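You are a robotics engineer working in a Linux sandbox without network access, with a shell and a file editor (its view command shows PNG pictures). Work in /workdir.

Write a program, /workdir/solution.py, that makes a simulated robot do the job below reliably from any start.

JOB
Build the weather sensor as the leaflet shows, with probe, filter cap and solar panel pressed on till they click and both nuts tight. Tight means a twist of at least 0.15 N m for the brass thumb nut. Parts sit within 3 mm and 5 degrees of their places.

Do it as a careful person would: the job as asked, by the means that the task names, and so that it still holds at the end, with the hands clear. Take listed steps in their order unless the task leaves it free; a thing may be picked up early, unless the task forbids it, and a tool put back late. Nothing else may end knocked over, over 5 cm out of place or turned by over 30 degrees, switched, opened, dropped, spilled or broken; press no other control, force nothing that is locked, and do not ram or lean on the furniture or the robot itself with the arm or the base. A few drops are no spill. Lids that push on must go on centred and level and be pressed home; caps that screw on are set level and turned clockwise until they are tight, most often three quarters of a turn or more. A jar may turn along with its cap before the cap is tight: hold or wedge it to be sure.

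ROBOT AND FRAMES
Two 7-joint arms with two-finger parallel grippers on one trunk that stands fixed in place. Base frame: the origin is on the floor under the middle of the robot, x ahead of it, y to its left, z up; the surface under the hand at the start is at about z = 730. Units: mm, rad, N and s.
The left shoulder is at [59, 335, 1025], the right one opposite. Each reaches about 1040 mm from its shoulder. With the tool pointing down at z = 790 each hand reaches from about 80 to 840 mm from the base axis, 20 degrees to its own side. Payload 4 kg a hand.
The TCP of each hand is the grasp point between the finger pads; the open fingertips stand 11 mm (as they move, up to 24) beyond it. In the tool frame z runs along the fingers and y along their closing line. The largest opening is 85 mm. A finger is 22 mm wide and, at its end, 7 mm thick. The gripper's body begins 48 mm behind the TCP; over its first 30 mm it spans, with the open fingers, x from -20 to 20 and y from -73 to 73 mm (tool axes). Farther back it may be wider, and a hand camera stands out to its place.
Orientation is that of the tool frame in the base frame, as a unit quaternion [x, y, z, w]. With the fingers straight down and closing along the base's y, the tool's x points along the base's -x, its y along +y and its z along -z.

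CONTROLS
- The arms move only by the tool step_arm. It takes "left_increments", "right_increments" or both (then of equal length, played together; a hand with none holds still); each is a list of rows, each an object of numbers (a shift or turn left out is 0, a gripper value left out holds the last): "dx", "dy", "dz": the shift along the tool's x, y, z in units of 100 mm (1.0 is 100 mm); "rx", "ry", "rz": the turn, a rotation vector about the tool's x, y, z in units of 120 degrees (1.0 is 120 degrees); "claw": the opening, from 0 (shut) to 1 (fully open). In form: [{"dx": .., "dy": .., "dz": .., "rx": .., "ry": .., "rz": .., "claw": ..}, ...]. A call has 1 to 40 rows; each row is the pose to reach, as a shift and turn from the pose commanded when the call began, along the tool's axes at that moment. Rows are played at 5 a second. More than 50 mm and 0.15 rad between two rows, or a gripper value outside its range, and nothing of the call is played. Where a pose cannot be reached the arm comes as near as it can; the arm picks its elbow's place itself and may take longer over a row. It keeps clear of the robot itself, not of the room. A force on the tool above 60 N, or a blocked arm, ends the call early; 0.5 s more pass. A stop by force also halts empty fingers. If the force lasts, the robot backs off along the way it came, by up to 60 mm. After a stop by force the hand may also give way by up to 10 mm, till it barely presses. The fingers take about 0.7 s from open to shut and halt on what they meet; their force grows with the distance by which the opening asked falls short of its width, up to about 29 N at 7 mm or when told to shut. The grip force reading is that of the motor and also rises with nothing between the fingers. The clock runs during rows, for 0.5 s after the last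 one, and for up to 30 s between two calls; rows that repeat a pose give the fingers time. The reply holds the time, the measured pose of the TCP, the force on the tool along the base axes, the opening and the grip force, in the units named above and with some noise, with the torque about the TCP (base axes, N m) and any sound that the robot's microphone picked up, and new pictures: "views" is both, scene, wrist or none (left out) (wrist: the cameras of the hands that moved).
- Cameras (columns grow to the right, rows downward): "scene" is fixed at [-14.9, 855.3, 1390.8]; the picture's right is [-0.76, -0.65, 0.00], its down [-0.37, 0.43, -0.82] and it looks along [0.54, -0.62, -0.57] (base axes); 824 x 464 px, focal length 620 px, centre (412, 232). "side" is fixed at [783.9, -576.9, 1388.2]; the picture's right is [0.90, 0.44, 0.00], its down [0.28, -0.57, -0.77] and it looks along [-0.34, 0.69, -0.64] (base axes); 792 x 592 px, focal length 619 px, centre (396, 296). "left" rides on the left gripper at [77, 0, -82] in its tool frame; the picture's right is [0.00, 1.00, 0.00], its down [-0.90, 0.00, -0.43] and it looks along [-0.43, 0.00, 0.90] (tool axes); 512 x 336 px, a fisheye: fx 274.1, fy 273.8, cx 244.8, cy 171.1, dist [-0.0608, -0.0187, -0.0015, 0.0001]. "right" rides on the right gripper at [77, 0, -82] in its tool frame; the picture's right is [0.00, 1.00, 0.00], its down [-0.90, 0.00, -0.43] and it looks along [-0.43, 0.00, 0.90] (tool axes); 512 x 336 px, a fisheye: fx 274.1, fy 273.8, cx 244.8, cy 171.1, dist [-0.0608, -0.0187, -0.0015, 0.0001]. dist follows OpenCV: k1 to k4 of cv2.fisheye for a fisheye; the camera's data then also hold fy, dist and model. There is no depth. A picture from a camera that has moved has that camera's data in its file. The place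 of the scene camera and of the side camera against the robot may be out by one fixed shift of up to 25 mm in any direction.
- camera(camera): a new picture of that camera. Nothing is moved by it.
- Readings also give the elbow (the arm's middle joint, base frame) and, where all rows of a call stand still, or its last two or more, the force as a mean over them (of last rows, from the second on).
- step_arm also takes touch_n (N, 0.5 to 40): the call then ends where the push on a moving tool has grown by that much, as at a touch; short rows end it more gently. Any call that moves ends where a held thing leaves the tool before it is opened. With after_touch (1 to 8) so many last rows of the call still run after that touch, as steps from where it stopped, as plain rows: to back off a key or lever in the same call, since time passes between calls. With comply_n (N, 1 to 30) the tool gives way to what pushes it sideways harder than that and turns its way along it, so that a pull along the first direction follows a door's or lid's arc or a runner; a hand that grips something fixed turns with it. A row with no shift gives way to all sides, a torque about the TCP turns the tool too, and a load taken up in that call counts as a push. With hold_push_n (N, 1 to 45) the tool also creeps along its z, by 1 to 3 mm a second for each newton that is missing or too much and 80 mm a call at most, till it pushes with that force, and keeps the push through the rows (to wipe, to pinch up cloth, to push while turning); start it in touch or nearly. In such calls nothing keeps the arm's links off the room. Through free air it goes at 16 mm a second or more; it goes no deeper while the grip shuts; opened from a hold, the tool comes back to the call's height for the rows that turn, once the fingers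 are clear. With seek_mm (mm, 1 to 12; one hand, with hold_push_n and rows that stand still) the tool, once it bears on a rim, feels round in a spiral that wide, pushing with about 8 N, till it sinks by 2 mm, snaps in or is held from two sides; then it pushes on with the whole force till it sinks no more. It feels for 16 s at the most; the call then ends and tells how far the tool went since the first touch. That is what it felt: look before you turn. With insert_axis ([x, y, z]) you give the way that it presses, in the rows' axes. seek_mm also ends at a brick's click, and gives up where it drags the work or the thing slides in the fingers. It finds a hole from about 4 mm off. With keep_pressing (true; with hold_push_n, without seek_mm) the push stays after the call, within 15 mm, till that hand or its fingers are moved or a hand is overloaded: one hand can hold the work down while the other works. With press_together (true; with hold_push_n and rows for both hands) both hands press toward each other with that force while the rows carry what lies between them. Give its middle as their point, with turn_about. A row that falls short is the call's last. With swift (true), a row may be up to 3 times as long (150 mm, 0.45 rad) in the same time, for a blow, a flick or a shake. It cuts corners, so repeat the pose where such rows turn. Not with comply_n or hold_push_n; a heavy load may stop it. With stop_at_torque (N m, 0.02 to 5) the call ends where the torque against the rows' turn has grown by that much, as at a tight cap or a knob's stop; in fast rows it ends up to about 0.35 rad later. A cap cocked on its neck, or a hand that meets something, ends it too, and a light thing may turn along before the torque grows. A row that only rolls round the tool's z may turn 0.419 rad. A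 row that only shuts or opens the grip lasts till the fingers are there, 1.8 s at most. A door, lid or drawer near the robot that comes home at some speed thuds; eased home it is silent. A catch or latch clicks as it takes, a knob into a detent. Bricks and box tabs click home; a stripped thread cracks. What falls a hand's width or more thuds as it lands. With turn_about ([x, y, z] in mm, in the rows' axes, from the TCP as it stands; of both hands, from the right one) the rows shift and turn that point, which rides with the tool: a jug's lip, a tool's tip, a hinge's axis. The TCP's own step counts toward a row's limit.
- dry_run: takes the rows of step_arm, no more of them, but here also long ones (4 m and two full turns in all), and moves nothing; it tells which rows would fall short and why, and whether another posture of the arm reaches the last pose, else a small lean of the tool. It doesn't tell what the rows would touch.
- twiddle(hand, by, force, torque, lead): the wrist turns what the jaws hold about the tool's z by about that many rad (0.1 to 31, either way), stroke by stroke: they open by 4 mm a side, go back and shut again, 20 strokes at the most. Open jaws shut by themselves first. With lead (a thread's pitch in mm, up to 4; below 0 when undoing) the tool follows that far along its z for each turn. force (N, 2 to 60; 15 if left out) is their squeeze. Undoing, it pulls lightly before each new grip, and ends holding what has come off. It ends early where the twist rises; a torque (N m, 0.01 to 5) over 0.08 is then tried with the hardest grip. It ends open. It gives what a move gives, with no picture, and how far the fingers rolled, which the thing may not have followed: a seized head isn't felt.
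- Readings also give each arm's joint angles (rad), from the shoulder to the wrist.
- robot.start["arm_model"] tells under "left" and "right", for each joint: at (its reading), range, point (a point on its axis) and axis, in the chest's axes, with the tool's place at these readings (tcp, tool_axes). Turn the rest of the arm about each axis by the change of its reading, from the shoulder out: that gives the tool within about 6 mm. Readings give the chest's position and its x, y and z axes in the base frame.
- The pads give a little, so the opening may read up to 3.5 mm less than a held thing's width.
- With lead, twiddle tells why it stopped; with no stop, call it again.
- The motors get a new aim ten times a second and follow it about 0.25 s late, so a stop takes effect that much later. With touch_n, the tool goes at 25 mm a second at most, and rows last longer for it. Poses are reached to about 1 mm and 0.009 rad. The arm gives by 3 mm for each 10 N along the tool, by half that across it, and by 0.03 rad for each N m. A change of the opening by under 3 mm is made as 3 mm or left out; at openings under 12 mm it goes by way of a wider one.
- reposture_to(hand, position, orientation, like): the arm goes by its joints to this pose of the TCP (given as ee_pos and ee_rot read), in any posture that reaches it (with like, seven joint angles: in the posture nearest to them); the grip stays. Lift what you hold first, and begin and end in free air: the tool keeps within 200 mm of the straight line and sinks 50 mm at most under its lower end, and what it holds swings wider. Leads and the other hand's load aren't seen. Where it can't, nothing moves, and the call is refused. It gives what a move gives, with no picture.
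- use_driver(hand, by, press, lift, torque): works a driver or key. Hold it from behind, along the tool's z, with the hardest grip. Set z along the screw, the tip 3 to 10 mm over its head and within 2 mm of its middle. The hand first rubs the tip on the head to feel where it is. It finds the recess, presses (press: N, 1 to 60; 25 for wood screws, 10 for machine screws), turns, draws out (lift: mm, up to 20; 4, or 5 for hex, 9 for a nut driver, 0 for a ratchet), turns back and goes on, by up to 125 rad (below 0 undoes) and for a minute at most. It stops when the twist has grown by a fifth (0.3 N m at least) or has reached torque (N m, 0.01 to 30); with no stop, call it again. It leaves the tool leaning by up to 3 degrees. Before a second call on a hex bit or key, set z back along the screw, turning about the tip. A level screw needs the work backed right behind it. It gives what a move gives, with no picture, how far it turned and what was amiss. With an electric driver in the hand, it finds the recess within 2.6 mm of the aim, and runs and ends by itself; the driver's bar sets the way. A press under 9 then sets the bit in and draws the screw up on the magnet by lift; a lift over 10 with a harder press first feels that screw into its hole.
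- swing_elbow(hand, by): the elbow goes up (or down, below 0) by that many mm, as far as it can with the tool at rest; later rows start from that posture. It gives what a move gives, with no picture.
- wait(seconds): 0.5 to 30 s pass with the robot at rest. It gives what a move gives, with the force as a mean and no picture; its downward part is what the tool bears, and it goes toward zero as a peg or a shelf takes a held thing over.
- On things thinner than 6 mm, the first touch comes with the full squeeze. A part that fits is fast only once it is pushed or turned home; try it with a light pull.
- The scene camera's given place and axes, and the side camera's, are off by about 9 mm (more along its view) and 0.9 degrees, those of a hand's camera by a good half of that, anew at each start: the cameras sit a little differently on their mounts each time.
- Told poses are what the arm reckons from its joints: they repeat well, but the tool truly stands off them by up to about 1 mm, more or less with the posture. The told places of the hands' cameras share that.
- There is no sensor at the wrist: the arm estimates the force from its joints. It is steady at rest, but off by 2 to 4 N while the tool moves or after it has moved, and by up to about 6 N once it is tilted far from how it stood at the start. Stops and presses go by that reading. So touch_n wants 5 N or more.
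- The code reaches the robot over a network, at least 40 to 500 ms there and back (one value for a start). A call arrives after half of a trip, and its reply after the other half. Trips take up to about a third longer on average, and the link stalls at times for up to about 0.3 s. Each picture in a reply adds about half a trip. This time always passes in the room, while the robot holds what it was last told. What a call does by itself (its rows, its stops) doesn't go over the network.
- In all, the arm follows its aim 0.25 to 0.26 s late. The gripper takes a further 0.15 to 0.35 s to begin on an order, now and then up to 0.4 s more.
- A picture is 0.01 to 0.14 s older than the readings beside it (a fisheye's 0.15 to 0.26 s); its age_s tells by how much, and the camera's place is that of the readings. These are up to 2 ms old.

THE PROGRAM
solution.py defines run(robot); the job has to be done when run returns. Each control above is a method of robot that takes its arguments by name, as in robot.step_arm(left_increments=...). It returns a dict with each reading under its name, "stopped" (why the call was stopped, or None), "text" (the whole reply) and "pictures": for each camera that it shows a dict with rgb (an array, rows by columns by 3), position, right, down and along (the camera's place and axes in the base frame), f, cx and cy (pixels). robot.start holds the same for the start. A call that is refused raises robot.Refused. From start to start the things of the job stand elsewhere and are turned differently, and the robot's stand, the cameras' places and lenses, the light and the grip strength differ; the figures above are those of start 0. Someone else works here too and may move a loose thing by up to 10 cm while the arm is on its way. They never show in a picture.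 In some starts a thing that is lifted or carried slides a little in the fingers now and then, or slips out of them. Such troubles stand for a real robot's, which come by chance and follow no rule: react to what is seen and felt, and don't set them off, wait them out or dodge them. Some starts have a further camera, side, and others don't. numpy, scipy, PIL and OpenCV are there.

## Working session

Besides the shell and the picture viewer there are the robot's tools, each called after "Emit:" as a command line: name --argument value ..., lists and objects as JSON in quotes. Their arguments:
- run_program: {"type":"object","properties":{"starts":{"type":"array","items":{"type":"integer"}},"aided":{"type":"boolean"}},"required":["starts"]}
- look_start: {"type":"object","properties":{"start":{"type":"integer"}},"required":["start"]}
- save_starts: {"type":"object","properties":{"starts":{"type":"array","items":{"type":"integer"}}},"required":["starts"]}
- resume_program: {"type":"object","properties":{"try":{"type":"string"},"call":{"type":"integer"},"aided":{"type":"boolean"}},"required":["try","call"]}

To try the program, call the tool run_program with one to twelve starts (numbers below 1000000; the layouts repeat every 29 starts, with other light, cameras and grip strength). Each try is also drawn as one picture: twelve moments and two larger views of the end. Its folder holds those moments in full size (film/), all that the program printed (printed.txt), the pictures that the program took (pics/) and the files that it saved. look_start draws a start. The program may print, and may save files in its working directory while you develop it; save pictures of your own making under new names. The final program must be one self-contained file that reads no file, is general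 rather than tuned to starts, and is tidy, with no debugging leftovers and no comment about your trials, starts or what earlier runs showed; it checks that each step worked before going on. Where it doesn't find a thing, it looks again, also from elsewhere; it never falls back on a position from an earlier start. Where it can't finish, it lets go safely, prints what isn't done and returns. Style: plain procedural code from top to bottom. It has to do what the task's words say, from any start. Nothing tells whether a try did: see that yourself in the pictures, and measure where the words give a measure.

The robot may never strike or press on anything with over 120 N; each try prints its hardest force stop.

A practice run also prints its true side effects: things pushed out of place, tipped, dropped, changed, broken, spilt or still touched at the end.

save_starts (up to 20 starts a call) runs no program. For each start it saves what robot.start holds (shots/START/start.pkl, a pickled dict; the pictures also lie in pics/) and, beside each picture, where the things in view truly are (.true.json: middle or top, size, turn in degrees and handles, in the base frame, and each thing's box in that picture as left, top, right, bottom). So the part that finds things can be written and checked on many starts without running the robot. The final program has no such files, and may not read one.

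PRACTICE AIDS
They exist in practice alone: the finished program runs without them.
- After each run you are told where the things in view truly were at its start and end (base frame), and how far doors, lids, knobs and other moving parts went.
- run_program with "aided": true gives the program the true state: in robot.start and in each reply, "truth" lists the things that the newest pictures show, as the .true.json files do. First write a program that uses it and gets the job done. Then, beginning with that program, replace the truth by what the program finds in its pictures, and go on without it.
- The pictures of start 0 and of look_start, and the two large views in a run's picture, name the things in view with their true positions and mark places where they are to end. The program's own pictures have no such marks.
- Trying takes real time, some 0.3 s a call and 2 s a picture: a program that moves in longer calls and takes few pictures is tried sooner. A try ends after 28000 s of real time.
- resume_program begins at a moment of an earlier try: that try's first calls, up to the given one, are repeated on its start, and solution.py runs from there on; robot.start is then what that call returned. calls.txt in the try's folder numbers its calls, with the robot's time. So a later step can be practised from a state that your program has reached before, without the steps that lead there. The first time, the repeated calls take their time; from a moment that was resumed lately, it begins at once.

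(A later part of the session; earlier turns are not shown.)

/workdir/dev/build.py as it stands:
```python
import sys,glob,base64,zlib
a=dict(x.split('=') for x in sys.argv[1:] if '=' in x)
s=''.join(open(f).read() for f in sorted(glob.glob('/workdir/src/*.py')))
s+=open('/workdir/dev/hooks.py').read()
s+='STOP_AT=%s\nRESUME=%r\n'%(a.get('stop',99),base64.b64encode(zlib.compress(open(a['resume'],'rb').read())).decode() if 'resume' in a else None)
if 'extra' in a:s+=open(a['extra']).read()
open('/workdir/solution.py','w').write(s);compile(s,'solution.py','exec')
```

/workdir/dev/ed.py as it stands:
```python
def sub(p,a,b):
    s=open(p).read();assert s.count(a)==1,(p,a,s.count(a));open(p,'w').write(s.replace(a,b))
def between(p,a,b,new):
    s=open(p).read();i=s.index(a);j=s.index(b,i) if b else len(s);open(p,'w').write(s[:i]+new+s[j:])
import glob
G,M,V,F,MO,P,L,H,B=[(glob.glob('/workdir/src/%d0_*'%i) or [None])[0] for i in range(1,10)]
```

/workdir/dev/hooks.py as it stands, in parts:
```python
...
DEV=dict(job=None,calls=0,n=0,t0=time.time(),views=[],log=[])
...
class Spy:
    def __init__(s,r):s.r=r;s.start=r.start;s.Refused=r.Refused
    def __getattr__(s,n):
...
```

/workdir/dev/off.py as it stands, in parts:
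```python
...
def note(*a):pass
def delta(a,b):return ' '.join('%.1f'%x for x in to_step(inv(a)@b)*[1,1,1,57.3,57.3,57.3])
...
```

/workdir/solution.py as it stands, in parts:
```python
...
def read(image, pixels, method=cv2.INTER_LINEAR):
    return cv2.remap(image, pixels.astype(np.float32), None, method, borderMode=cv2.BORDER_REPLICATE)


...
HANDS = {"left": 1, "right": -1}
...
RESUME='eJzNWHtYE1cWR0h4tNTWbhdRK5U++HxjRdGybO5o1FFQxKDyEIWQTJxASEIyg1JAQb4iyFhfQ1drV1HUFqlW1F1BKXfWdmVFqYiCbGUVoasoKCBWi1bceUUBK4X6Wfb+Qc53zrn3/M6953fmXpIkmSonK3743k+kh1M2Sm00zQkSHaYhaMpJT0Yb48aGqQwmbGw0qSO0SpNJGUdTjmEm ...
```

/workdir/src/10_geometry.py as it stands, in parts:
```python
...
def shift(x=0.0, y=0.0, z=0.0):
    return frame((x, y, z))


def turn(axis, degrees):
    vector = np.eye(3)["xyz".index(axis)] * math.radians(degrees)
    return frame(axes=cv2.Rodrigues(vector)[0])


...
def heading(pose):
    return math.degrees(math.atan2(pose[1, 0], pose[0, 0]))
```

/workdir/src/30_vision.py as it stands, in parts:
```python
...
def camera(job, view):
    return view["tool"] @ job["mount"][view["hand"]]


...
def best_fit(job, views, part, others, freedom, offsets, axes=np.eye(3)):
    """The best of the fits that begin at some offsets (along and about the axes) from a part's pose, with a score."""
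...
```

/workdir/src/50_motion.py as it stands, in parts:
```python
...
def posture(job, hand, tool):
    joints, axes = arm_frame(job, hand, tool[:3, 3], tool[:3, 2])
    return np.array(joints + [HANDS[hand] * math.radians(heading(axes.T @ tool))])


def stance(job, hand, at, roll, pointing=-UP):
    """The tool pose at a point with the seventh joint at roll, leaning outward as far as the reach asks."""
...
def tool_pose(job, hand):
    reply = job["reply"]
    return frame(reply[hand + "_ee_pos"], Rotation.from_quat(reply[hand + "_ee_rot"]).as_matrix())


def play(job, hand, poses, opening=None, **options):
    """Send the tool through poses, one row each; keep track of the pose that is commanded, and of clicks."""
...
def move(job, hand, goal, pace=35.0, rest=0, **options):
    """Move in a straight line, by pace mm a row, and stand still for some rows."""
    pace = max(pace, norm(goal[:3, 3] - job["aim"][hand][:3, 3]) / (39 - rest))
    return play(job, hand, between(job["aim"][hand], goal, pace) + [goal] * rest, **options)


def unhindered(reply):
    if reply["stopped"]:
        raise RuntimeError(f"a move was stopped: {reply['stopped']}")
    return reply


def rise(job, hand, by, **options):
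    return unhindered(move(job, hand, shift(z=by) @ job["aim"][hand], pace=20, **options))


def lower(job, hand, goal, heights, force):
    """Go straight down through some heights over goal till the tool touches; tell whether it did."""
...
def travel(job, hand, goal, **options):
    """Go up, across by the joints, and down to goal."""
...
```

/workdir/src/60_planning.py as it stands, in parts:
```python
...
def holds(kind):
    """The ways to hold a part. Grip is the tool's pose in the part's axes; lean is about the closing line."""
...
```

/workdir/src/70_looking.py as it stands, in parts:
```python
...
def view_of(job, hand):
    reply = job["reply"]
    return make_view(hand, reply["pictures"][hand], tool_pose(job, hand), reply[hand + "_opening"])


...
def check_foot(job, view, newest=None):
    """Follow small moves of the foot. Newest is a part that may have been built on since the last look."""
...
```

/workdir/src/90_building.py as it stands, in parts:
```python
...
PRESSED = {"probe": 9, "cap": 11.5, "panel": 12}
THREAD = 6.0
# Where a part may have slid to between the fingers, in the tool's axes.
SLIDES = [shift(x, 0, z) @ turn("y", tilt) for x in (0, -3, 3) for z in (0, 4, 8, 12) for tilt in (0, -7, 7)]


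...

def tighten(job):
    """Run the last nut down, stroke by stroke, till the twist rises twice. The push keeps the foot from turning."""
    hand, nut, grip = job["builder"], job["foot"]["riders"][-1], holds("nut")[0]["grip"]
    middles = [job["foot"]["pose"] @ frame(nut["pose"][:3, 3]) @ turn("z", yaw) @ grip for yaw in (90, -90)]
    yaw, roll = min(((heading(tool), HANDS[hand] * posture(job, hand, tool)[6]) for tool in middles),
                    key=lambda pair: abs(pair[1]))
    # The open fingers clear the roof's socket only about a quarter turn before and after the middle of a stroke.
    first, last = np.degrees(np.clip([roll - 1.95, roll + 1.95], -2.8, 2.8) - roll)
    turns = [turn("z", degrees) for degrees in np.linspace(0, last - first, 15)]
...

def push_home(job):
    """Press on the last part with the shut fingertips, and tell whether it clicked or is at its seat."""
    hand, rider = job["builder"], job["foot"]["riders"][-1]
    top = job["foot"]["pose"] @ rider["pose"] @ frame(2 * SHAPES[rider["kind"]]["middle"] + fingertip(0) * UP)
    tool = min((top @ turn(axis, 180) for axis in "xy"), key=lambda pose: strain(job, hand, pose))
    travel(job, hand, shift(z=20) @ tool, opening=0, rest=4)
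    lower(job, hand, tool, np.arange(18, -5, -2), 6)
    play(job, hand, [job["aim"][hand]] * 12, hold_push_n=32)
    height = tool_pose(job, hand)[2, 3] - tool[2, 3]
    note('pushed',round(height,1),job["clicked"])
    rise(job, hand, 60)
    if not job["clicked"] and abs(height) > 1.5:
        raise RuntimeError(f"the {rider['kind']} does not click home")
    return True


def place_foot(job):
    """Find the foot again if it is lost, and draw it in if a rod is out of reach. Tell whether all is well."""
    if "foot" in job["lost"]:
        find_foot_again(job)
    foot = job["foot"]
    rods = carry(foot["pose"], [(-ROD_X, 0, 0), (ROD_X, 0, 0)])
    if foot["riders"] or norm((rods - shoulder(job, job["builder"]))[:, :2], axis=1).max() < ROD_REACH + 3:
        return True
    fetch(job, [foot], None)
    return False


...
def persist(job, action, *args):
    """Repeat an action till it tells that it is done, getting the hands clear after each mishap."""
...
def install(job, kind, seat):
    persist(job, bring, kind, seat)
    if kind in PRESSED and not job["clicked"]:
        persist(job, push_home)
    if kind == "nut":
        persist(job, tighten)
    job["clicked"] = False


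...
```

Emit:
resume_program --try "008_start4" --call 250

```text
start 4: the program crashed; ended at 543 s after 0 calls; force stops 0; side effects: none; picture: runs/012_start4/film.png
truly, at the start (base frame, mm): shield foot middle [563.0, 185.0, 794.0], turned -90.0 degrees; louvre plate middle [563.0, 360.0, 752.0], turned -87.0 degrees; louvre spacer middle [471.0, 123.0, 750.0], turned -154.0 degrees; louvre spacer middle [646.0, 188.0, 750.0], turned 82.0 degrees; louvre plate middle [465.0, 512.0, 752.0], turned 96.0 degrees; louvre spacer middle [561.0, 85.0, 750.0], turned 67.0 degrees; louvre spacer middle [565.0, 36.0, 750.0], turned -72.0 degrees; louvre plate middle [678.0, 553.0, 752.0], turned 160.0 degrees; louvre spacer middle [524.0, 36.0, 750.0], turned 116.0 degrees; louvre spacer middle [526.0, -75.0, 750.0], turned 110.0 degrees; shield roof middle [700.0, 27.0, 754.0], turned 2.0 degrees; humidity probe middle [436.0, 294.0, 752.0], turned 125.0 degrees; filter cap middle [432.0, 76.0, 740.0], turned -21.0 degrees; brass thumb nut middle [487.0, -103.0, 748.0], turned 26.0 degrees; brass thumb nut middle [446.0, -105.0, 737.0], turned -167.0 degrees; solar panel middle [741.0, -146.0, 752.0], turned 116.0 degrees
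truly, at the end (base frame, mm): shield foot middle [560.0, 184.0, 794.0], turned -93.0 degrees; louvre plate middle [561.0, 184.0, 771.0], turned -92.0 degrees; louvre plate middle [560.0, 185.0, 792.0], turned 88.0 degrees; louvre plate middle [560.0, 184.0, 812.0], turned 88.0 degrees; shield roof middle [560.0, 183.0, 834.0], turned -92.0 degrees; brass thumb nut middle [487.0, -103.0, 748.0], turned 26.0 degrees; brass thumb nut middle [446.0, -105.0, 737.0], turned -167.0 degrees; solar panel middle [741.0, -146.0, 752.0], turned 116.0 degrees; blue project board middle [621.0, 185.0, 735.0], turned -90.0 degrees; teal t-shirt middle [901.0, 82.0, 774.0], its own corners (two of the hem, then the upper outer ends) [[995.0, 90.0, 733.0], [891.0, 64.0, 732.0], [982.0, 211.0, 742.0], [970.0, 23.0, 731.0]], the middle of its top edge [791.0, 114.0, 735.0], 12% lying open
CRASH
Traceback (most recent call last):
  File "solution.py", line 1620, in run
    say('END riders',len(DEV['job']['foot']['riders']),'t',DEV['job']['reply']['time'],'real %.0f'%(time.time()-DEV['t0']));_print(DEV['log'][-1])
                         ~~~~~~~~~~^^^^^^^^
TypeError: 'NoneType' object is not subscriptable
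```

```bash
cd /workdir && cat > dev/log.sh <<'E'
#!/bin/bash
sed -f /workdir/dev/short.sed /workdir/runs/$1/log.txt | grep -v "^ *[~^]" | sed 's/ step_arm / /; s/ T \[[^]]*\]//; s/np.float64//g' | cut -c1-${2:-200}
E
chmod +x dev/log.sh; dev/log.sh 012_start4
```

```text
Traceback (most recent call last):
 File "solution.py", line 1617, in run
 try:_run(Spy(robot))
 File "solution.py", line 1544, in run
 lens = robot.start["pictures"][hand]
KeyError: 'right'
```

```bash
cd /workdir && python - <<'E'
exec(open('dev/ed.py').read())
sub('dev/hooks.py',"s.start=r.start;","s.start=dict(r.start,pictures={h:dict(position=[0,0,0],right=[1,0,0],down=[0,1,0],along=[0,0,1]) for h in HANDS}) if RESUME else r.start;")
E
python dev/build.py resume=tmp/job12.pkl; wc -l solution.py
```

```text
1622 solution.py
```

Emit:
resume_program --try "008_start4" --call 250

```text
start 4: the program ran to its end; ended at 921 s after 147 calls; force stops 0; side effects: none; picture: runs/013_start4/film.png
truly, at the start (base frame, mm): shield foot middle [563.0, 185.0, 794.0], turned -90.0 degrees; louvre plate middle [563.0, 360.0, 752.0], turned -87.0 degrees; louvre spacer middle [471.0, 123.0, 750.0], turned -154.0 degrees; louvre spacer middle [646.0, 188.0, 750.0], turned 82.0 degrees; louvre plate middle [465.0, 512.0, 752.0], turned 96.0 degrees; louvre spacer middle [561.0, 85.0, 750.0], turned 67.0 degrees; louvre spacer middle [565.0, 36.0, 750.0], turned -72.0 degrees; louvre plate middle [678.0, 553.0, 752.0], turned 160.0 degrees; louvre spacer middle [524.0, 36.0, 750.0], turned 116.0 degrees; louvre spacer middle [526.0, -75.0, 750.0], turned 110.0 degrees; shield roof middle [700.0, 27.0, 754.0], turned 2.0 degrees; humidity probe middle [436.0, 294.0, 752.0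], turned 125.0 degrees; filter cap middle [432.0, 76.0, 740.0], turned -21.0 degrees; brass thumb nut middle [487.0, -103.0, 748.0], turned 26.0 degrees; brass thumb nut middle [446.0, -105.0, 737.0], turned -167.0 degrees; solar panel middle [741.0, -146.0, 752.0], turned 116.0 degrees
truly, at the end (base frame, mm): shield foot middle [544.0, 173.0, 794.0], turned -100.0 degrees; louvre plate middle [544.0, 174.0, 771.0], turned -99.0 degrees; louvre plate middle [544.0, 173.0, 792.0], turned 81.0 degrees; louvre plate middle [544.0, 173.0, 812.0], turned 81.0 degrees; shield roof middle [543.0, 174.0, 834.0], turned -100.0 degrees; brass thumb nut middle [538.0, 140.0, 842.0], turned -75.0 degrees; brass thumb nut middle [446.0, -105.0, 737.0], turned -167.0 degrees; solar panel middle [741.0, -146.0, 752.0], turned 116.0 degrees; blue project board middle [621.0, 185.0, 735.0], turned -90.0 degrees
Trying again: a move was stopped: stopped in row 3 (left hand): the force on the tool changed by as much as was asked; the commanded pose now lies on the row's line, as far along as the tool got.
Trying again: a move was stopped: stopped in row 3 (left hand): the force on the tool changed by as much as was asked; the commanded pose now lies on the row's line, as far along as the tool got.
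Trying again: the nut is not under the hand.
Trying again: a move was stopped: stopped in row 3 (left hand): the force on the tool changed by as much as was asked; the commanded pose now lies on the row's line, as far along as the tool got.
Trying again: the foot is not where it was.
Trying again: the foot is not where it was.
Trying again: a move was stopped: stopped in row 3 (left hand): the force on the tool changed by as much as was asked; the commanded pose now lies on the row's line, as far along as the tool got.
Trying again: the foot is not where it was.
Trying again: the foot is not where it was.
Stopped, as too much went wrong. Not done: nut, nut, panel.
END riders 13 t 921.3 real 1046
```

```bash
cd /workdir && dev/log.sh 013_start4
```

```text
STEP 12 nut call 250 t 543.3 real 3
 PLAN nut [ 488. -103. 748.] tilt 0 left seat lean 0 cost 1.7
 inspect nut 0.61 -0.2 -0.2 0 0 0 0 n1
 grasp 22.4 -0.5 -0.1 0.4 0.2 -0.2 0.1
 grip 0.66 0.1 0.2 0 0 -0.1 0 n2
 foot 0.51 2 0.2 0.1 0 0 0 0 n3
 ! 265 t578.0 STOP r10 touch F [1.5, -1.1, 1.4] op 22.0
 down True 6.3 of 12.0
 foot 0.49 4 -0.4 0 0 0 0 0 n4
 on seat 0.79 -0.6 -0.1 7.8 0.6 -0.2 0 n5
 nut 0.70 [-0.1 2.4 -0.5] h 7.3 n6
 stroke 223 0 [-2.1, -3.3, 10.9] 0.04
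 nut 0.64 [ 0. -0.4 -0.7] h 5.9 n7
 stroke 224 0 [-2.1, -2.9, 11.2] 0.1
 nut 0.64 [ 0.2 1. -0.7] h 4.5 n8
 stroke 224 0 [-2.3, -2.3, 9.5] 0.14
 nut 0.60 [ 0.5 -0.4 0.2] h 4.1 n9
 stroke 223 0 [-2.0, -1.9, 9.5] 0.13
 nut 0.55 [-0.4 -1. 0.5] h 3.9 n10
 ! 288 t668.0 STOP r11 the torque grew by the amount asked F [1.3, -0.8, 0.0] op 22.0
 stroke 118 0 [1.3, -0.8, 0.0] 0.13
 nut 0.64 [-1.8 1.7 0.3] h 3.9 n11
 stroke 224 0 [-4.3, -1.5, 11.1] 0.16
 nut 0.65 [-0.2 -0.7 -0.1] h 3.2 n12
 ! 296 t695.4 STOP r11 the torque grew by the amount asked F [0.7, -1.8, 1.7] op 22.0
 stroke 126 0 [0.7, -1.8, 1.7] 0.08
 nut 0.57 [-1.1 -3.8 0.2] h 3.0 n13
 ! 300 t705.6 STOP r9 the torque grew by the amount asked F [-0.5, -1.6, 1.1] op 22.8
 stroke 89 0 [-0.5, -1.6, 1.1] 0.28
 nut 0.67 [ 0.2 1.3 -0.3] h 2.4 n14
 ! 304 t715.4 STOP r8 the torque grew by the amount asked F [-0.2, -1.5, 1.9] op 22.0
 stroke 83 0 [-0.2, -1.5, 1.9] 0.24
 nut 0.66 [-3.4 -2.2 -0.4] h 1.7 n15
 ! 306 t720.3 STOP r3 touch F [1.1, -1.2, 2.1] op 30.0
PRINT Trying again: a move was stopped: r3 touch.
 nut 0.58 [0.3 0.3 0.5] h 2.2 n16
 ! 311 t729.7 STOP r9 the torque grew by the amount asked F [0.3, -0.5, 0.5] op 21.7
 stroke 85 0 [0.3, -0.5, 0.5] 0.12
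 nut 0.63 [0.2 0.6 0. ] h 2.0 n17
 ! 315 t739.3 STOP r9 the torque grew by the amount asked F [1.6, -0.1, -0.5] op 22.0
 stroke 96 1 [1.6, -0.1, -0.5] 0.17
 nut 0.61 [-0.1 -0.1 0. ] h 1.7 n18
 ! 319 t748.9 STOP r8 the torque grew by the amount asked F [-2.5, -1.0, 3.1] op 22.0
 stroke 81 1 [-2.5, -1.0, 3.1] 0.01
 nut 0.64 [-0.2 -0.9 0.4] h 1.9 n19
 ! 323 t759.8 STOP r8 the torque grew by the amount asked F [0.9, -0.3, 1.3] op 22.0
 stroke 84 1 [0.9, -0.3, 1.3] 0.21
 nut 0.63 [-1.6 -1. 0.2] h 1.8 n20
 ! 327 t769.5 STOP r9 the torque grew by the amount asked F [0.0, -1.1, 0.5] op 22.0
 stroke 100 1 [0.0, -1.1, 0.5] 0.01
 nut 0.62 [-1.6 -3.5 -1. ] h 0.5 n21
 ! 329 t775.0 STOP r3 touch F [1.4, -0.4, 3.4] op 30.0
PRINT Trying again: a move was stopped: r3 touch.
 nut 0.61 [-0.1 0.2 0.7] h 1.1 n22
 ! 334 t784.5 STOP r8 the torque grew by the amount asked F [0.0, -0.6, 2.1] op 22.8
 stroke 83 1 [0.0, -0.6, 2.1] 0.12
 nut 0.63 [-1.2 0.3 0.1] h 1.0 n23
 ! 338 t793.7 STOP r9 the torque grew by the amount asked F [-2.2, -1.9, 0.1] op 22.0
 stroke 85 1 [-2.2, -1.9, 0.1] 0.16
 nut 0.64 [-0.1 0.2 0.1] h 0.8 n24
 ! 342 t803.1 STOP r9 the torque grew by the amount asked F [-1.7, 1.8, 1.5] op 21.7
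 stroke 88 1 [-1.7, 1.8, 1.5] 0.16
 nut 0.15 [-3.3 1.9 -0. ] h 0.5 n25
PRINT Trying again: the nut is not under the hand.
 nut 0.64 [-3.2 -0.6 -0.3] h 0.3 n26
 ! 346 t810.7 STOP r3 touch F [0.7, -1.8, 0.0] op 30.0
PRINT Trying again: a move was stopped: r3 touch.
 nut 0.64 [-0.2 0.5 0.2] h 0.5 n27
 ! 351 t819.2 STOP r8 the torque grew by the amount asked F [-0.9, -0.7, 1.2] op 22.0
 stroke 84 1 [-0.9, -0.7, 1.2] 0.09
 nut 0.66 [-1.3 0.5 0.3] h 0.5 n28
 ! 355 t827.0 STOP r4 the torque grew by the amount asked F [1.4, -0.6, 1.3] op 21.7
 stroke 22 2 [1.4, -0.6, 1.3] 0.0
 foot 0.25 2 -0.1 1.0 0 0 0 2.1 n29
PRINT Trying again: the foot is not where it was.
 nut 0.63 [0.2 0.1 0. ] h 0.5 n30
 ! 361 t839.7 STOP r4 the torque grew by the amount asked F [0.4, -0.6, 0.2] op 21.7
 stroke 22 1 [0.4, -0.6, 0.2] 0.06
 nut 0.66 [-0.2 0.2 0.1] h 0.5 n31
 ! 365 t846.6 STOP r4 the torque grew by the amount asked F [1.7, -0.4, 1.1] op 22.0
 stroke 20 2 [1.7, -0.4, 1.1] 0.16
 foot 0.25 2 -0.4 1.1 0 0 0 2.2 n32
PRINT Trying again: the foot is not where it was.
 nut 0.64 [ 0.1 -0.5 0.4] h 0.8 n33
 ! 371 t863.6 STOP r8 the torque grew by the amount asked F [1.7, 0.7, 1.2] op 22.0
 stroke 90 1 [1.7, 0.7, 1.2] -0.05
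 nut 0.61 [-4.8 -2.3 -0.4] h 0.0 n34
 ! 373 t868.5 STOP r3 touch F [3.9, -0.1, 3.1] op 30.8
PRINT Trying again: a move was stopped: r3 touch.
 nut 0.66 [-0.8 0.1 0.4] h 0.4 n35
 ! 379 t880.0 STOP r4 the torque grew by the amount asked F [1.4, -0.3, 1.7] op 22.4
 stroke 20 1 [1.4, -0.3, 1.7] 0.09
 nut 0.61 [-0.1 0.2 -0. ] h 0.3 n36
 ! 383 t886.5 STOP r4 the torque grew by the amount asked F [2.2, 0.3, 1.0] op 22.0
 stroke 14 2 [2.2, 0.3, 1.0] -0.05
 foot 0.24 2 -0.6 -0.4 0 0 0 -0.5 n37
PRINT Trying again: the foot is not where it was.
 nut 0.60 [ 0.2 -0.2 0.3] h 0.5 n38
 ! 389 t898.8 STOP r4 the torque grew by the amount asked F [0.0, 1.3, 0.4] op 22.4
 stroke 17 1 [0.0, 1.3, 0.4] 0.21
 nut 0.61 [0.1 0.1 0.2] h 0.6 n39
 ! 393 t904.9 STOP r4 the torque grew by the amount asked F [1.0, 1.0, -0.5] op 22.4
 stroke 10 2 [1.0, 1.0, -0.5] 0.24
 foot 0.24 2 -0.4 -0.2 0 0 0 -0.5 n40
PRINT Trying again: the foot is not where it was.
PRINT Stopped, as too much went wrong. Not done: nut, nut, panel.
END riders 13 t 921.3 real 1046
```

```bash
cd /workdir && python - <<'E'
exec(open('dev/ed.py').read())
between(B,'def tighten(','def push_home(','''def stroke(job, hand, centre):
    """Turn the open fingers back, grip the nut and turn it. Return after how many degrees the twist rose, or None."""
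    start = job["aim"][hand]
    back = start @ turn("z", heading(inv(start) @ centre) - STROKE / 2)
    rows = [start] + between(start, shift(z=centre[2, 3] - start[2, 3]) @ back, 5)[::-2][::-1]
    unhindered(play(job, hand, rows, opening=27.5, swift=True))
    start = job["aim"][hand]
    rows = [start] + [start @ turn("z", degrees) for degrees in np.linspace(0, STROKE, 6)]
    # The push keeps the foot from turning along.
    reply = play(job, hand, rows, opening=0, hold_push_n=11, stop_at_torque=TWIST)
    note('stroke','%.0f'%heading(inv(start) @ tool_pose(job, hand)),(tool_pose(job,hand)-centre)[:3,3].round(1),reply[hand+'_force'],reply[hand+'_wrist_torque'][2],reply['time'])
    if "torque grew" in (reply["stopped"] or ""):
        return heading(inv(start) @ tool_pose(job, hand))
    if unhindered(reply)[hand + "_opening"] < 19:
        raise RuntimeError("the fingers missed the nut")
    return None


def tighten(job, seat):
    """Turn a nut till the twist rises, and rises again at once in a new grip. Tell whether the nut is down then."""
    place_foot(job)
    hand, nut = job["builder"], job["foot"]["riders"][-1]
    grips = [seat @ turn("z", yaw) @ holds("nut")[0]["grip"] for yaw in (0, 180)]
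    grip = min(grips, key=lambda pose: abs(posture(job, hand, job["foot"]["pose"] @ pose)[6]))

    def look():
        travel(job, hand, shift(z=45) @ job["foot"]["pose"] @ grip, opening=32, rest=2, views="wrist")
        check_foot(job, view_of(job, hand))
        seen = best_fit(job, [view_of(job, hand)], dict(kind="nut", pose=job["foot"]["pose"] @ seat), [],
                        [0.6, 0.6, 3, 0.01, 0.01, 0.01], [shift(z=z) for z in (0, 3, 6)])
        nut["pose"] = inv(job["foot"]["pose"]) @ seen["pose"]
        note('nut',[view_of(job, hand)],[seen],[],'%.2f'%seen["score"],delta(seat,nut["pose"]))
        return nut["pose"][:3, 3] - seat[:3, 3]

    off = look()
    centre = job["foot"]["pose"] @ shift(*off[:2]) @ grip
    unhindered(move(job, hand, centre, pace=5, touch_n=9))
    rose = None
    for _ in range(45):
        before, rose = rose, stroke(job, hand, centre)
        if before is not None and rose is not None:
            break
    play(job, hand, [job["aim"][hand]], opening=27.5)
    rise(job, hand, 45)
    if look()[2] > 2.5 or rose is None or rose > STROKE / 2:
        raise RuntimeError("the nut is not tight yet")
    return True


''')
sub(B,'THREAD = 6.0\n','''THREAD = 6.0
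# The degrees that the fingers can turn a nut beside the roof's socket, and the twist (N m) that it is tightened to.
STROKE, TWIST = 76, 0.27
''')
sub(B,'persist(job, tighten)','persist(job, tighten, seat)')
sub(B,'''    hand, rider = job["builder"], job["foot"]["riders"][-1]
''','''    place_foot(job)
    hand, rider = job["builder"], job["foot"]["riders"][-1]
''')
E
python dev/build.py resume=tmp/job12.pkl; python dev/lint.py | grep -v shadows
```

```text
unused top set()
```

Emit:
resume_program --try "008_start4" --call 250

```text
start 4: the program ran to its end; ended at 1252 s after 246 calls; force stops 0; side effects: none; picture: runs/014_start4/film.png
truly, at the start (base frame, mm): shield foot middle [563.0, 185.0, 794.0], turned -90.0 degrees; louvre plate middle [563.0, 360.0, 752.0], turned -87.0 degrees; louvre spacer middle [471.0, 123.0, 750.0], turned -154.0 degrees; louvre spacer middle [646.0, 188.0, 750.0], turned 82.0 degrees; louvre plate middle [465.0, 512.0, 752.0], turned 96.0 degrees; louvre spacer middle [561.0, 85.0, 750.0], turned 67.0 degrees; louvre spacer middle [565.0, 36.0, 750.0], turned -72.0 degrees; louvre plate middle [678.0, 553.0, 752.0], turned 160.0 degrees; louvre spacer middle [524.0, 36.0, 750.0], turned 116.0 degrees; louvre spacer middle [526.0, -75.0, 750.0], turned 110.0 degrees; shield roof middle [700.0, 27.0, 754.0], turned 2.0 degrees; humidity probe middle [436.0, 294.0, 752.0], turned 125.0 degrees; filter cap middle [432.0, 76.0, 740.0], turned -21.0 degrees; brass thumb nut middle [487.0, -103.0, 748.0], turned 26.0 degrees; brass thumb nut middle [446.0, -105.0, 737.0], turned -167.0 degrees; solar panel middle [741.0, -146.0, 752.0], turned 116.0 degrees
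truly, at the end (base frame, mm): shield foot middle [562.0, 183.0, 794.0], turned -94.0 degrees; louvre plate middle [563.0, 183.0, 771.0], turned -93.0 degrees; louvre plate middle [562.0, 184.0, 792.0], turned 87.0 degrees; louvre plate middle [562.0, 184.0, 812.0], turned 87.0 degrees; shield roof middle [563.0, 183.0, 834.0], turned -94.0 degrees; brass thumb nut middle [560.0, 149.0, 842.0], turned -32.0 degrees; brass thumb nut middle [564.0, 217.0, 842.0], turned 13.0 degrees; solar panel middle [563.0, 183.0, 846.0], turned 85.0 degrees; blue project board middle [622.0, 185.0, 735.0], turned -90.0 degrees
The weather sensor is built.
END riders 15 t 1252.0 real 4224
```

```bash
cd /workdir && dev/log.sh 014_start4 | awk '/^ stroke/{n++; if(n%5!=1 && $2>65) next} {print}'
```

```text
STEP 12 nut call 250 t 543.3 real 1
 PLAN nut [ 488. -103. 748.] tilt 0 left seat lean 0 cost 1.7
 inspect nut 0.59 -0.3 -0.3 0 0 0 0 n1
 grasp 22.4 -0.3 -0.5 0 0.2 -0.1 0.2
 grip 0.64 -0.2 0.1 0 0 -0.2 0 n2
 foot 0.52 2 0.2 0 0 0 0 0.1 n3
 ! 264 t577.8 STOP r10 touch F [0.7, -0.4, 1.0] op 22.0
 down True 6.5 of 12.0
 foot 0.55 4 -0.3 0 0 0 0 -0.1 n4
 on seat 0.80 -0.6 0 8.3 0.5 -0.2 0 n5
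 foot 0.55 2 -0.1 -0.1 0 0 0 -0.1 n6
 nut 0.80 -0.1 0.6 8.4 -0.2 -0.4 0 n7
 stroke 76 [-0.8 -0. -0.4] [-1.3, 1.8, 10.9] 0.11 600.5
 stroke 76 [-0.2 0.1 -1.8] [-2.1, 2.0, 10.9] 0.29 639.7
 ! 289 t671.1 STOP r7 the torque grew by the amount asked F [2.4, 0.7, 2.0] op 22.8
 stroke 76 [ 0.2 0.4 -0.7] [-0.9, 0.4, 11.1] 0.15 677.2
 ! 293 t684.3 STOP r6 the torque grew by the amount asked F [1.9, -1.5, 1.4] op 22.8
 stroke 51 [ 0.5 0.3 -1.7] [1.9, -1.5, 1.4] -0.04 684.3
 ! 297 t698.7 STOP r7 the torque grew by the amount asked F [0.7, -0.6, 0.9] op 22.0
 stroke 62 [ 0.2 0.3 -1.7] [0.7, -0.6, 0.9] 0.05 698.7
 ! 301 t712.4 STOP r7 the torque grew by the amount asked F [1.2, 0.3, 0.7] op 22.0
 stroke 55 [ 0.7 0.4 -1.7] [1.2, 0.3, 0.7] -0.12 712.4
 ! 307 t734.4 STOP r7 the torque grew by the amount asked F [2.1, 1.0, 2.2] op 22.8
 stroke 63 [ 0.6 0.1 -1.5] [2.1, 1.0, 2.2] -0.08 734.4
 ! 311 t747.7 STOP r7 the torque grew by the amount asked F [1.5, 0.6, 0.6] op 22.8
 stroke 68 [ 0.3 -0.3 -1.5] [1.5, 0.6, 0.6] -0.02 747.7
 ! 315 t760.8 STOP r7 the torque grew by the amount asked F [1.3, 0.5, 0.1] op 22.8
 stroke 62 [ 0.8 -0.1 -1.5] [1.3, 0.5, 0.1] 0.04 760.8
 stroke 76 [ 0.9 -0. -1.6] [0.2, 0.2, 11.7] 0.26 782.3
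 ! 325 t793.4 STOP r4 the torque grew by the amount asked F [0.6, -0.3, 1.0] op 22.8
 stroke 8 [ 1.3 0.1 -1.3] [0.6, -0.3, 1.0] -0.06 793.4
 ! 331 t811.8 STOP r7 the torque grew by the amount asked F [3.4, -1.1, 2.5] op 22.0
 stroke 54 [ 1.1 -0.7 -1.3] [3.4, -1.1, 2.5] -0.04 811.8
 ! 335 t823.7 STOP r4 the torque grew by the amount asked F [2.5, 0.2, 1.5] op 22.8
 stroke 13 [ 1.6 -0.6 -1.4] [2.5, 0.2, 1.5] -0.01 823.7
 ! 337 t827.7 STOP r3 the torque grew by the amount asked F [1.2, -0.3, 0.1] op 22.0
 stroke 0 [ 2. -0.8 -0.9] [1.2, -0.3, 0.1] -0.12 827.7
 foot 0.48 2 -0.7 -1.1 0 0 0 0.2 n8
 nut 0.73 -0.5 0.8 2.4 0.1 -0.6 0 n9
STEP 13 nut call 342 t 836.7 real 2003
 PLAN nut [ 447. -105. 737.] tilt 0 right stand lean 0 cost 4.1
 inspect nut 0.72 0 0.5 0 0 0 0 n10
 grasp 22.4 -0.2 0.1 0.4 -0.2 0 -0.2
 ! 357 t869.6 STOP r11 touch F [0.4, 2.1, 1.9] op 22.4
 set down True -0.2 0.6 -0.3 -0.1 0.1 -0.2
 PLAN nut [ 497. -104. 748.] tilt 0 left seat lean 0 cost 1.7
 inspect nut 0.58 -0.8 -0.1 0 0 0 0 n11
 grasp 22.0 -0.3 -0.1 0.1 0 -0.2 -0.1
 grip 0.65 1.0 0.2 0 0 -0.1 0 n12
 foot 0.53 2 0 -0.1 0 0 0 0.5 n13
 ! 375 t909.4 STOP r9 touch F [2.7, -0.7, 1.7] op 22.0
 down True 6.8 of 12.0
 foot 0.56 4 -0.1 -0.1 0 0 0 -0.1 n14
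 on seat 0.74 0.1 -0.6 8.1 0.1 -0.3 0 n15
 foot 0.56 2 -0.2 0.2 0 0 0 0 n16
 nut 0.72 -0.3 -0.4 8.3 0 -0.2 0 n17
 stroke 76 [-0.2 0.8 -1.5] [-3.1, 2.2, 11.5] 0.09 938.8
 ! 386 t945.7 STOP r7 the torque grew by the amount asked F [2.4, 0.5, 0.3] op 22.0
 ! 390 t959.3 STOP r6 the torque grew by the amount asked F [1.8, 0.8, 1.1] op 22.0
 stroke 55 [ 0.3 1.2 -1.7] [1.8, 0.8, 1.1] 0.13 959.3
 ! 394 t972.6 STOP r5 the torque grew by the amount asked F [1.6, 1.3, 1.2] op 22.4
 stroke 39 [ 0.6 1.4 -1.7] [1.6, 1.3, 1.2] 0.07 972.6
 ! 402 t999.9 STOP r5 the torque grew by the amount asked F [1.8, 1.3, 1.0] op 22.0
 stroke 36 [ 0.7 1.4 -1.6] [1.8, 1.3, 1.0] -0.02 999.9
 stroke 76 [ 0.3 1.3 -0.8] [-2.3, 0.3, 13.2] 0.13 1005.7
 stroke 76 [ 0.1 1.1 -1.7] [-4.6, -0.2, 9.8] 0.26 1041.3
 ! 416 t1046.4 STOP r4 the torque grew by the amount asked F [1.5, 0.6, 2.3] op 22.8
 stroke 9 [ 1.4 1.2 -1.5] [1.5, 0.6, 2.3] -0.09 1046.4
 ! 422 t1064.5 STOP r4 the torque grew by the amount asked F [0.4, 0.5, 2.5] op 22.0
 stroke 21 [ 1.4 0.5 -1.5] [0.4, 0.5, 2.5] -0.09 1064.5
 stroke 76 [-0. 0.8 0.1] [-3.9, 1.6, 9.9] 0.15 1070.0
 ! 426 t1076.7 STOP r6 the torque grew by the amount asked F [2.0, 1.0, 2.3] op 22.4
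 stroke 48 [ 0.6 0.8 -1.6] [2.0, 1.0, 2.3] 0.04 1076.7
 stroke 76 [ 0.8 1.4 -1.5] [-1.6, 1.4, 9.2] 0.19 1107.2
 ! 436 t1114.3 STOP r6 the torque grew by the amount asked F [0.6, 0.5, 2.8] op 22.4
 stroke 47 [ 1.3 1.7 -1.3] [0.6, 0.5, 2.8] 0.02 1114.3
 ! 442 t1135.3 STOP r7 the torque grew by the amount asked F [1.7, 1.9, 0.9] op 22.8
 stroke 61 [ 1.4 1.7 -1.5] [1.7, 1.9, 0.9] 0.09 1135.3
 stroke 76 [ 1.3 1.6 -0.7] [-3.2, -0.4, 10.9] 0.08 1142.8
 ! 452 t1168.0 STOP r4 the torque grew by the amount asked F [0.5, 0.0, 1.5] op 22.8
 stroke 15 [ 1.9 1.6 -1.8] [0.5, 0.0, 1.5] 0.05 1168.0
 ! 454 t1171.6 STOP r4 the torque grew by the amount asked F [0.3, 2.1, 0.4] op 22.0
 stroke 8 [ 1.9 1.7 -2. ] [0.3, 2.1, 0.4] 0.05 1171.6
 foot 0.50 2 0.8 -1.0 0 0 0 -2.2 n18
 nut 0.69 0.2 0.6 0.5 0.1 -0.1 0 n19
STEP 14 panel call 459 t 1180.5 real 4107
 PLAN panel [ 742. -146. 752.] tilt 0 right stand lean 15 cost 1.2
 inspect panel 0.55 0 0.4 0 0 0 -0.8 n20
 grasp 40.5 0.1 0.1 -0.4 0.2 0.1 0.1
 set down False 0.3 -0.2 0.1 0.1 0.2 -0.1
 PLAN panel [612. -49. 752.] tilt 0 left seat lean 0 cost 0.4
 inspect panel 0.65 -0.2 0.1 0 0 0 -1.1 n21
 grasp 69.9 -0.4 -0.6 0.5 -0.1 -0.1 -0.2
 grip 0.62 -0.1 0.2 0.1 0.2 0.1 -0.5 n22
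 foot 0.56 2 -0.2 -0.2 0 0 0 0 n23
 ! 490 t1241.3 STOP r13 touch F [1.8, 0.0, 2.8] op 69.9
 down True 1.2 of 12
 ! 491 t1244.3 heard: snap F [1.7, -0.2, 17.8] op 69.9
 pressed -0.2
 foot 0.59 1 0.2 0.1 0.1 0 0 -0.1 n24
 on seat 0.67 1.0 0.1 -1.4 0.2 -0.4 -0.1 n25
PRINT The weather sensor is built.
END riders 15 t 1252.0 real 4224
```

```bash
cd /workdir && cat > tmp/x1.py <<'E'
def tighten(job, seat):
    hand, nut = job["builder"], job["foot"]["riders"][-1]
    grips = [seat @ turn("z", yaw) @ holds("nut")[0]["grip"] for yaw in (0, 180)]
    grip = job["foot"]["pose"] @ min(grips, key=lambda pose: abs(posture(job, hand, job["foot"]["pose"] @ pose)[6]))
    def tr(tag):
        r=job['robot'].camera(camera=hand)
        note(tag,'t',r.get('time'),'real %.0f'%(time.time()-DEV['t0']),'yaw %.0f'%heading(inv(grip)@tool_pose(job,hand)),[(t['centre'],t['yaw']) for t in r.get('truth',[]) if t['name'] in('brass thumb nut','shield roof') and t['centre'][2]>800])
    def tw(**k):
        job['reply']=job['robot'].twiddle(hand=hand,**k);job['aim'][hand]=tool_pose(job,hand);tr('twiddle')
    travel(job,hand,shift(z=20)@grip,opening=30);tr('start')
    move(job,hand,shift(z=6)@grip@turn('z',-30),pace=5)
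    tw(by=1.0,force=25,torque=0.25,lead=1)
    rise(job,hand,20)
    at=(job["foot"]["pose"] @ seat)[:3,3]+[0,0,14+24]
    top=stance(job,hand,at,-2.6*HANDS[hand])
    travel(job,hand,shift(z=12)@top,opening=0,rest=3)
    for i in range(8):
        t=lower(job,hand,top,np.arange(job['aim'][hand][2,3]-at[2]-1.5,-5,-1.5),5)
        h=tool_pose(job,hand)[2,3]-at[2];here=job['aim'][hand]
        rolls=[turn('z',a) for a in np.linspace(0,298,14)]
        r=play(job,hand,[here@shift(z=2.5+0.06*k)@q for k,q in enumerate(rolls)],swift=True);f=r[hand+'_force'];t1=r['time'];q=r[hand+'_joint angles']
        r=play(job,hand,[here@shift(z=-3)@q for q in rolls[-1:]+rolls[::-1]],swift=True)
        tr('spin h %.1f F %s t %s q7 %s %s'%(h,f,t1,q[6],r[hand+'_joint angles'][6]))
    rise(job,hand,5);play(job,hand,[job['aim'][hand]],opening=30)
    travel(job,hand,shift(z=20)@grip,opening=30)
    move(job,hand,grip,pace=5,touch_n=9)
    for i in range(2):
        move(job,hand,grip@turn('z',-25),pace=5)
        tw(by=0.9,force=25,torque=0.25,lead=1)
    for T in (0.4,0.55):
        move(job,hand,grip@turn('z',-35),pace=5);start=job['aim'][hand]
        r=play(job, hand, [start] + [start @ turn("z", d) for d in np.linspace(0, 70, 8)], opening=0, hold_push_n=16, stop_at_torque=T)
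        note(r[hand+'_wrist_torque']);tr('T %s'%T)
        play(job,hand,[job['aim'][hand]],opening=28)
    rise(job,hand,40)
    raise SystemExit
E
python dev/build.py resume=tmp/job12.pkl extra=tmp/x1.py
```

```text
(no output)
```

Emit:
resume_program --try "008_start4" --call 250 --aided true

```text
start 4: the program ran to its end; ended at 767 s after 81 calls; force stops 0; side effects: none; picture: runs/015_start4/film.png
truly, at the start (base frame, mm): shield foot middle [563.0, 185.0, 794.0], turned -90.0 degrees; louvre plate middle [563.0, 360.0, 752.0], turned -87.0 degrees; louvre spacer middle [471.0, 123.0, 750.0], turned -154.0 degrees; louvre spacer middle [646.0, 188.0, 750.0], turned 82.0 degrees; louvre plate middle [465.0, 512.0, 752.0], turned 96.0 degrees; louvre spacer middle [561.0, 85.0, 750.0], turned 67.0 degrees; louvre spacer middle [565.0, 36.0, 750.0], turned -72.0 degrees; louvre plate middle [678.0, 553.0, 752.0], turned 160.0 degrees; louvre spacer middle [524.0, 36.0, 750.0], turned 116.0 degrees; louvre spacer middle [526.0, -75.0, 750.0], turned 110.0 degrees; shield roof middle [700.0, 27.0, 754.0], turned 2.0 degrees; humidity probe middle [436.0, 294.0, 752.0], turned 125.0 degrees; filter cap middle [432.0, 76.0, 740.0], turned -21.0 degrees; brass thumb nut middle [487.0, -103.0, 748.0], turned 26.0 degrees; brass thumb nut middle [446.0, -105.0, 737.0], turned -167.0 degrees; solar panel middle [741.0, -146.0, 752.0], turned 116.0 degrees
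truly, at the end (base frame, mm): shield foot middle [556.0, 180.0, 794.0], turned -97.0 degrees; louvre plate middle [557.0, 180.0, 771.0], turned -96.0 degrees; louvre plate middle [556.0, 181.0, 792.0], turned 84.0 degrees; louvre plate middle [556.0, 180.0, 812.0], turned 84.0 degrees; shield roof middle [556.0, 180.0, 834.0], turned -98.0 degrees; brass thumb nut middle [552.0, 146.0, 843.0], turned 65.0 degrees; brass thumb nut middle [446.0, -105.0, 737.0], turned -167.0 degrees; solar panel middle [741.0, -146.0, 752.0], turned 116.0 degrees; blue project board middle [621.0, 185.0, 735.0], turned -90.0 degrees; teal t-shirt middle [901.0, 82.0, 774.0], its own corners (two of the hem, then the upper outer ends) [[995.0, 90.0, 733.0], [891.0, 64.0, 732.0], [982.0, 211.0, 742.0], [970.0, 23.0, 731.0]], the middle of its top edge [791.0, 114.0, 735.0], 12% lying open
END riders 13 t 767.2 real 880
```

```bash
cd /workdir; dev/log.sh 015_start4 260 | tail -n +10
```

```text
 sought 5.1
 foot 0.50 4 -3.8 3.6 0 0 0 -3.8 n4
 on seat 0.79 -0.7 -0.3 8.3 0.5 -0.2 0 n5
 ! 271 camera tNone taken F None T None op None
 start t None real 180 yaw -0 [([556.0, 180.0, 834.0], -96.0), ([552.0, 147.0, 848.0], 17.0)]
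 ! 273 twiddle t608.8 fingers rolled: 0.995 | strokes: 1 F [2.0, 0.1, 1.7] op 34.8
 ! 274 camera tNone taken F None T None op None
 twiddle t None real 206 yaw 27 [([556.0, 179.0, 834.0], -96.0), ([552.0, 147.0, 848.0], -41.0)]
 ! 279 t627.0 STOP r8 touch F [0.9, -0.4, 2.3] op 0.0
 ! 282 camera tNone taken F None T None op None
 spin h 5.6 F [1.6, 0.3, 6.1] t 632.5 q7 1.897 -1.925 t None real 268 yaw 135 [([556.0, 179.0, 834.0], -96.0), ([552.0, 147.0, 847.0], 92.0)]
 ! 283 t638.9 STOP r4 touch F [1.2, -0.2, 2.3] op 0.0
 ! 286 camera tNone taken F None T None op None
 spin h 5.1 F [2.0, -0.9, 5.9] t 643.9 q7 1.871 -1.878 t None real 311 yaw 135 [([556.0, 179.0, 834.0], -96.0), ([552.0, 147.0, 846.0], -119.0)]
 ! 287 t650.7 STOP r5 touch F [1.8, -1.3, 0.7] op 0.0
 ! 290 camera tNone taken F None T None op None
 spin h 4.4 F [-0.9, -0.1, 7.6] t 655.6 q7 1.904 -1.943 t None real 364 yaw 135 [([556.0, 179.0, 834.0], -96.0), ([552.0, 147.0, 846.0], 30.0)]
 ! 291 t662.3 STOP r4 touch F [0.6, -1.7, 0.4] op 0.0
 ! 294 camera tNone taken F None T None op None
 spin h 3.7 F [-0.2, -0.9, 8.5] t 667.2 q7 1.894 -1.915 t None real 416 yaw 134 [([556.0, 179.0, 834.0], -96.0), ([552.0, 147.0, 845.0], 175.0)]
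 ! 295 t673.9 STOP r4 touch F [0.6, 2.1, 0.5] op 0.0
 ! 298 camera tNone taken F None T None op None
 spin h 3.3 F [-0.8, -1.0, 6.8] t 678.8 q7 1.936 -1.881 t None real 473 yaw 134 [([556.0, 180.0, 834.0], -96.0), ([552.0, 147.0, 845.0], -26.0)]
 ! 299 t685.4 STOP r3 touch F [1.7, 0.2, 0.9] op 0.0
 ! 302 camera tNone taken F None T None op None
 spin h 2.8 F [-0.1, -0.9, 5.8] t 690.4 q7 1.89 -1.948 t None real 522 yaw 134 [([556.0, 180.0, 834.0], -96.0), ([552.0, 147.0, 844.0], 148.0)]
 ! 303 t697.0 STOP r3 touch F [2.3, -0.3, 1.5] op 0.0
 ! 306 camera tNone taken F None T None op None
 spin h 2.0 F [1.3, -0.3, 5.0] t 702.0 q7 1.873 -1.904 t None real 582 yaw 133 [([556.0, 180.0, 834.0], -96.0), ([552.0, 147.0, 844.0], -21.0)]
 ! 307 t708.2 STOP r3 touch F [1.0, 0.5, 0.9] op 0.0
 ! 310 camera tNone taken F None T None op None
 spin h 1.6 F [-0.9, 0.3, 5.8] t 713.1 q7 1.908 -1.92 t None real 671 yaw 134 [([557.0, 180.0, 834.0], -96.0), ([552.0, 147.0, 843.0], -77.0)]
 ! 318 twiddle t741.8 fingers rolled: 0.908 | strokes: 1 F [1.5, -0.4, 1.7] op 34.0
 ! 319 camera tNone taken F None T None op None
 twiddle t None real 727 yaw 27 [([557.0, 179.0, 834.0], -96.0), ([552.0, 147.0, 843.0], -129.0)]
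 ! 321 twiddle t750.3 fingers rolled: 0.908 | strokes: 1 F [1.3, 0.0, 1.0] op 34.4
 ! 322 camera tNone taken F None T None op None
 twiddle t None real 759 yaw 27 [([557.0, 179.0, 834.0], -96.0), ([552.0, 147.0, 843.0], 180.0)]
 [0.06, 0.27, 0.06]
 ! 325 camera tNone taken F None T None op None
 T 0.4 t None real 786 yaw 35 [([557.0, 181.0, 834.0], -96.0), ([552.0, 146.0, 843.0], 112.0)]
 [0.16, 0.18, 0.37]
 ! 329 camera tNone taken F None T None op None
 T 0.55 t None real 861 yaw 34 [([556.0, 179.0, 834.0], -98.0), ([553.0, 146.0, 843.0], 65.0)]
END riders 13 t 767.2 real 880
```

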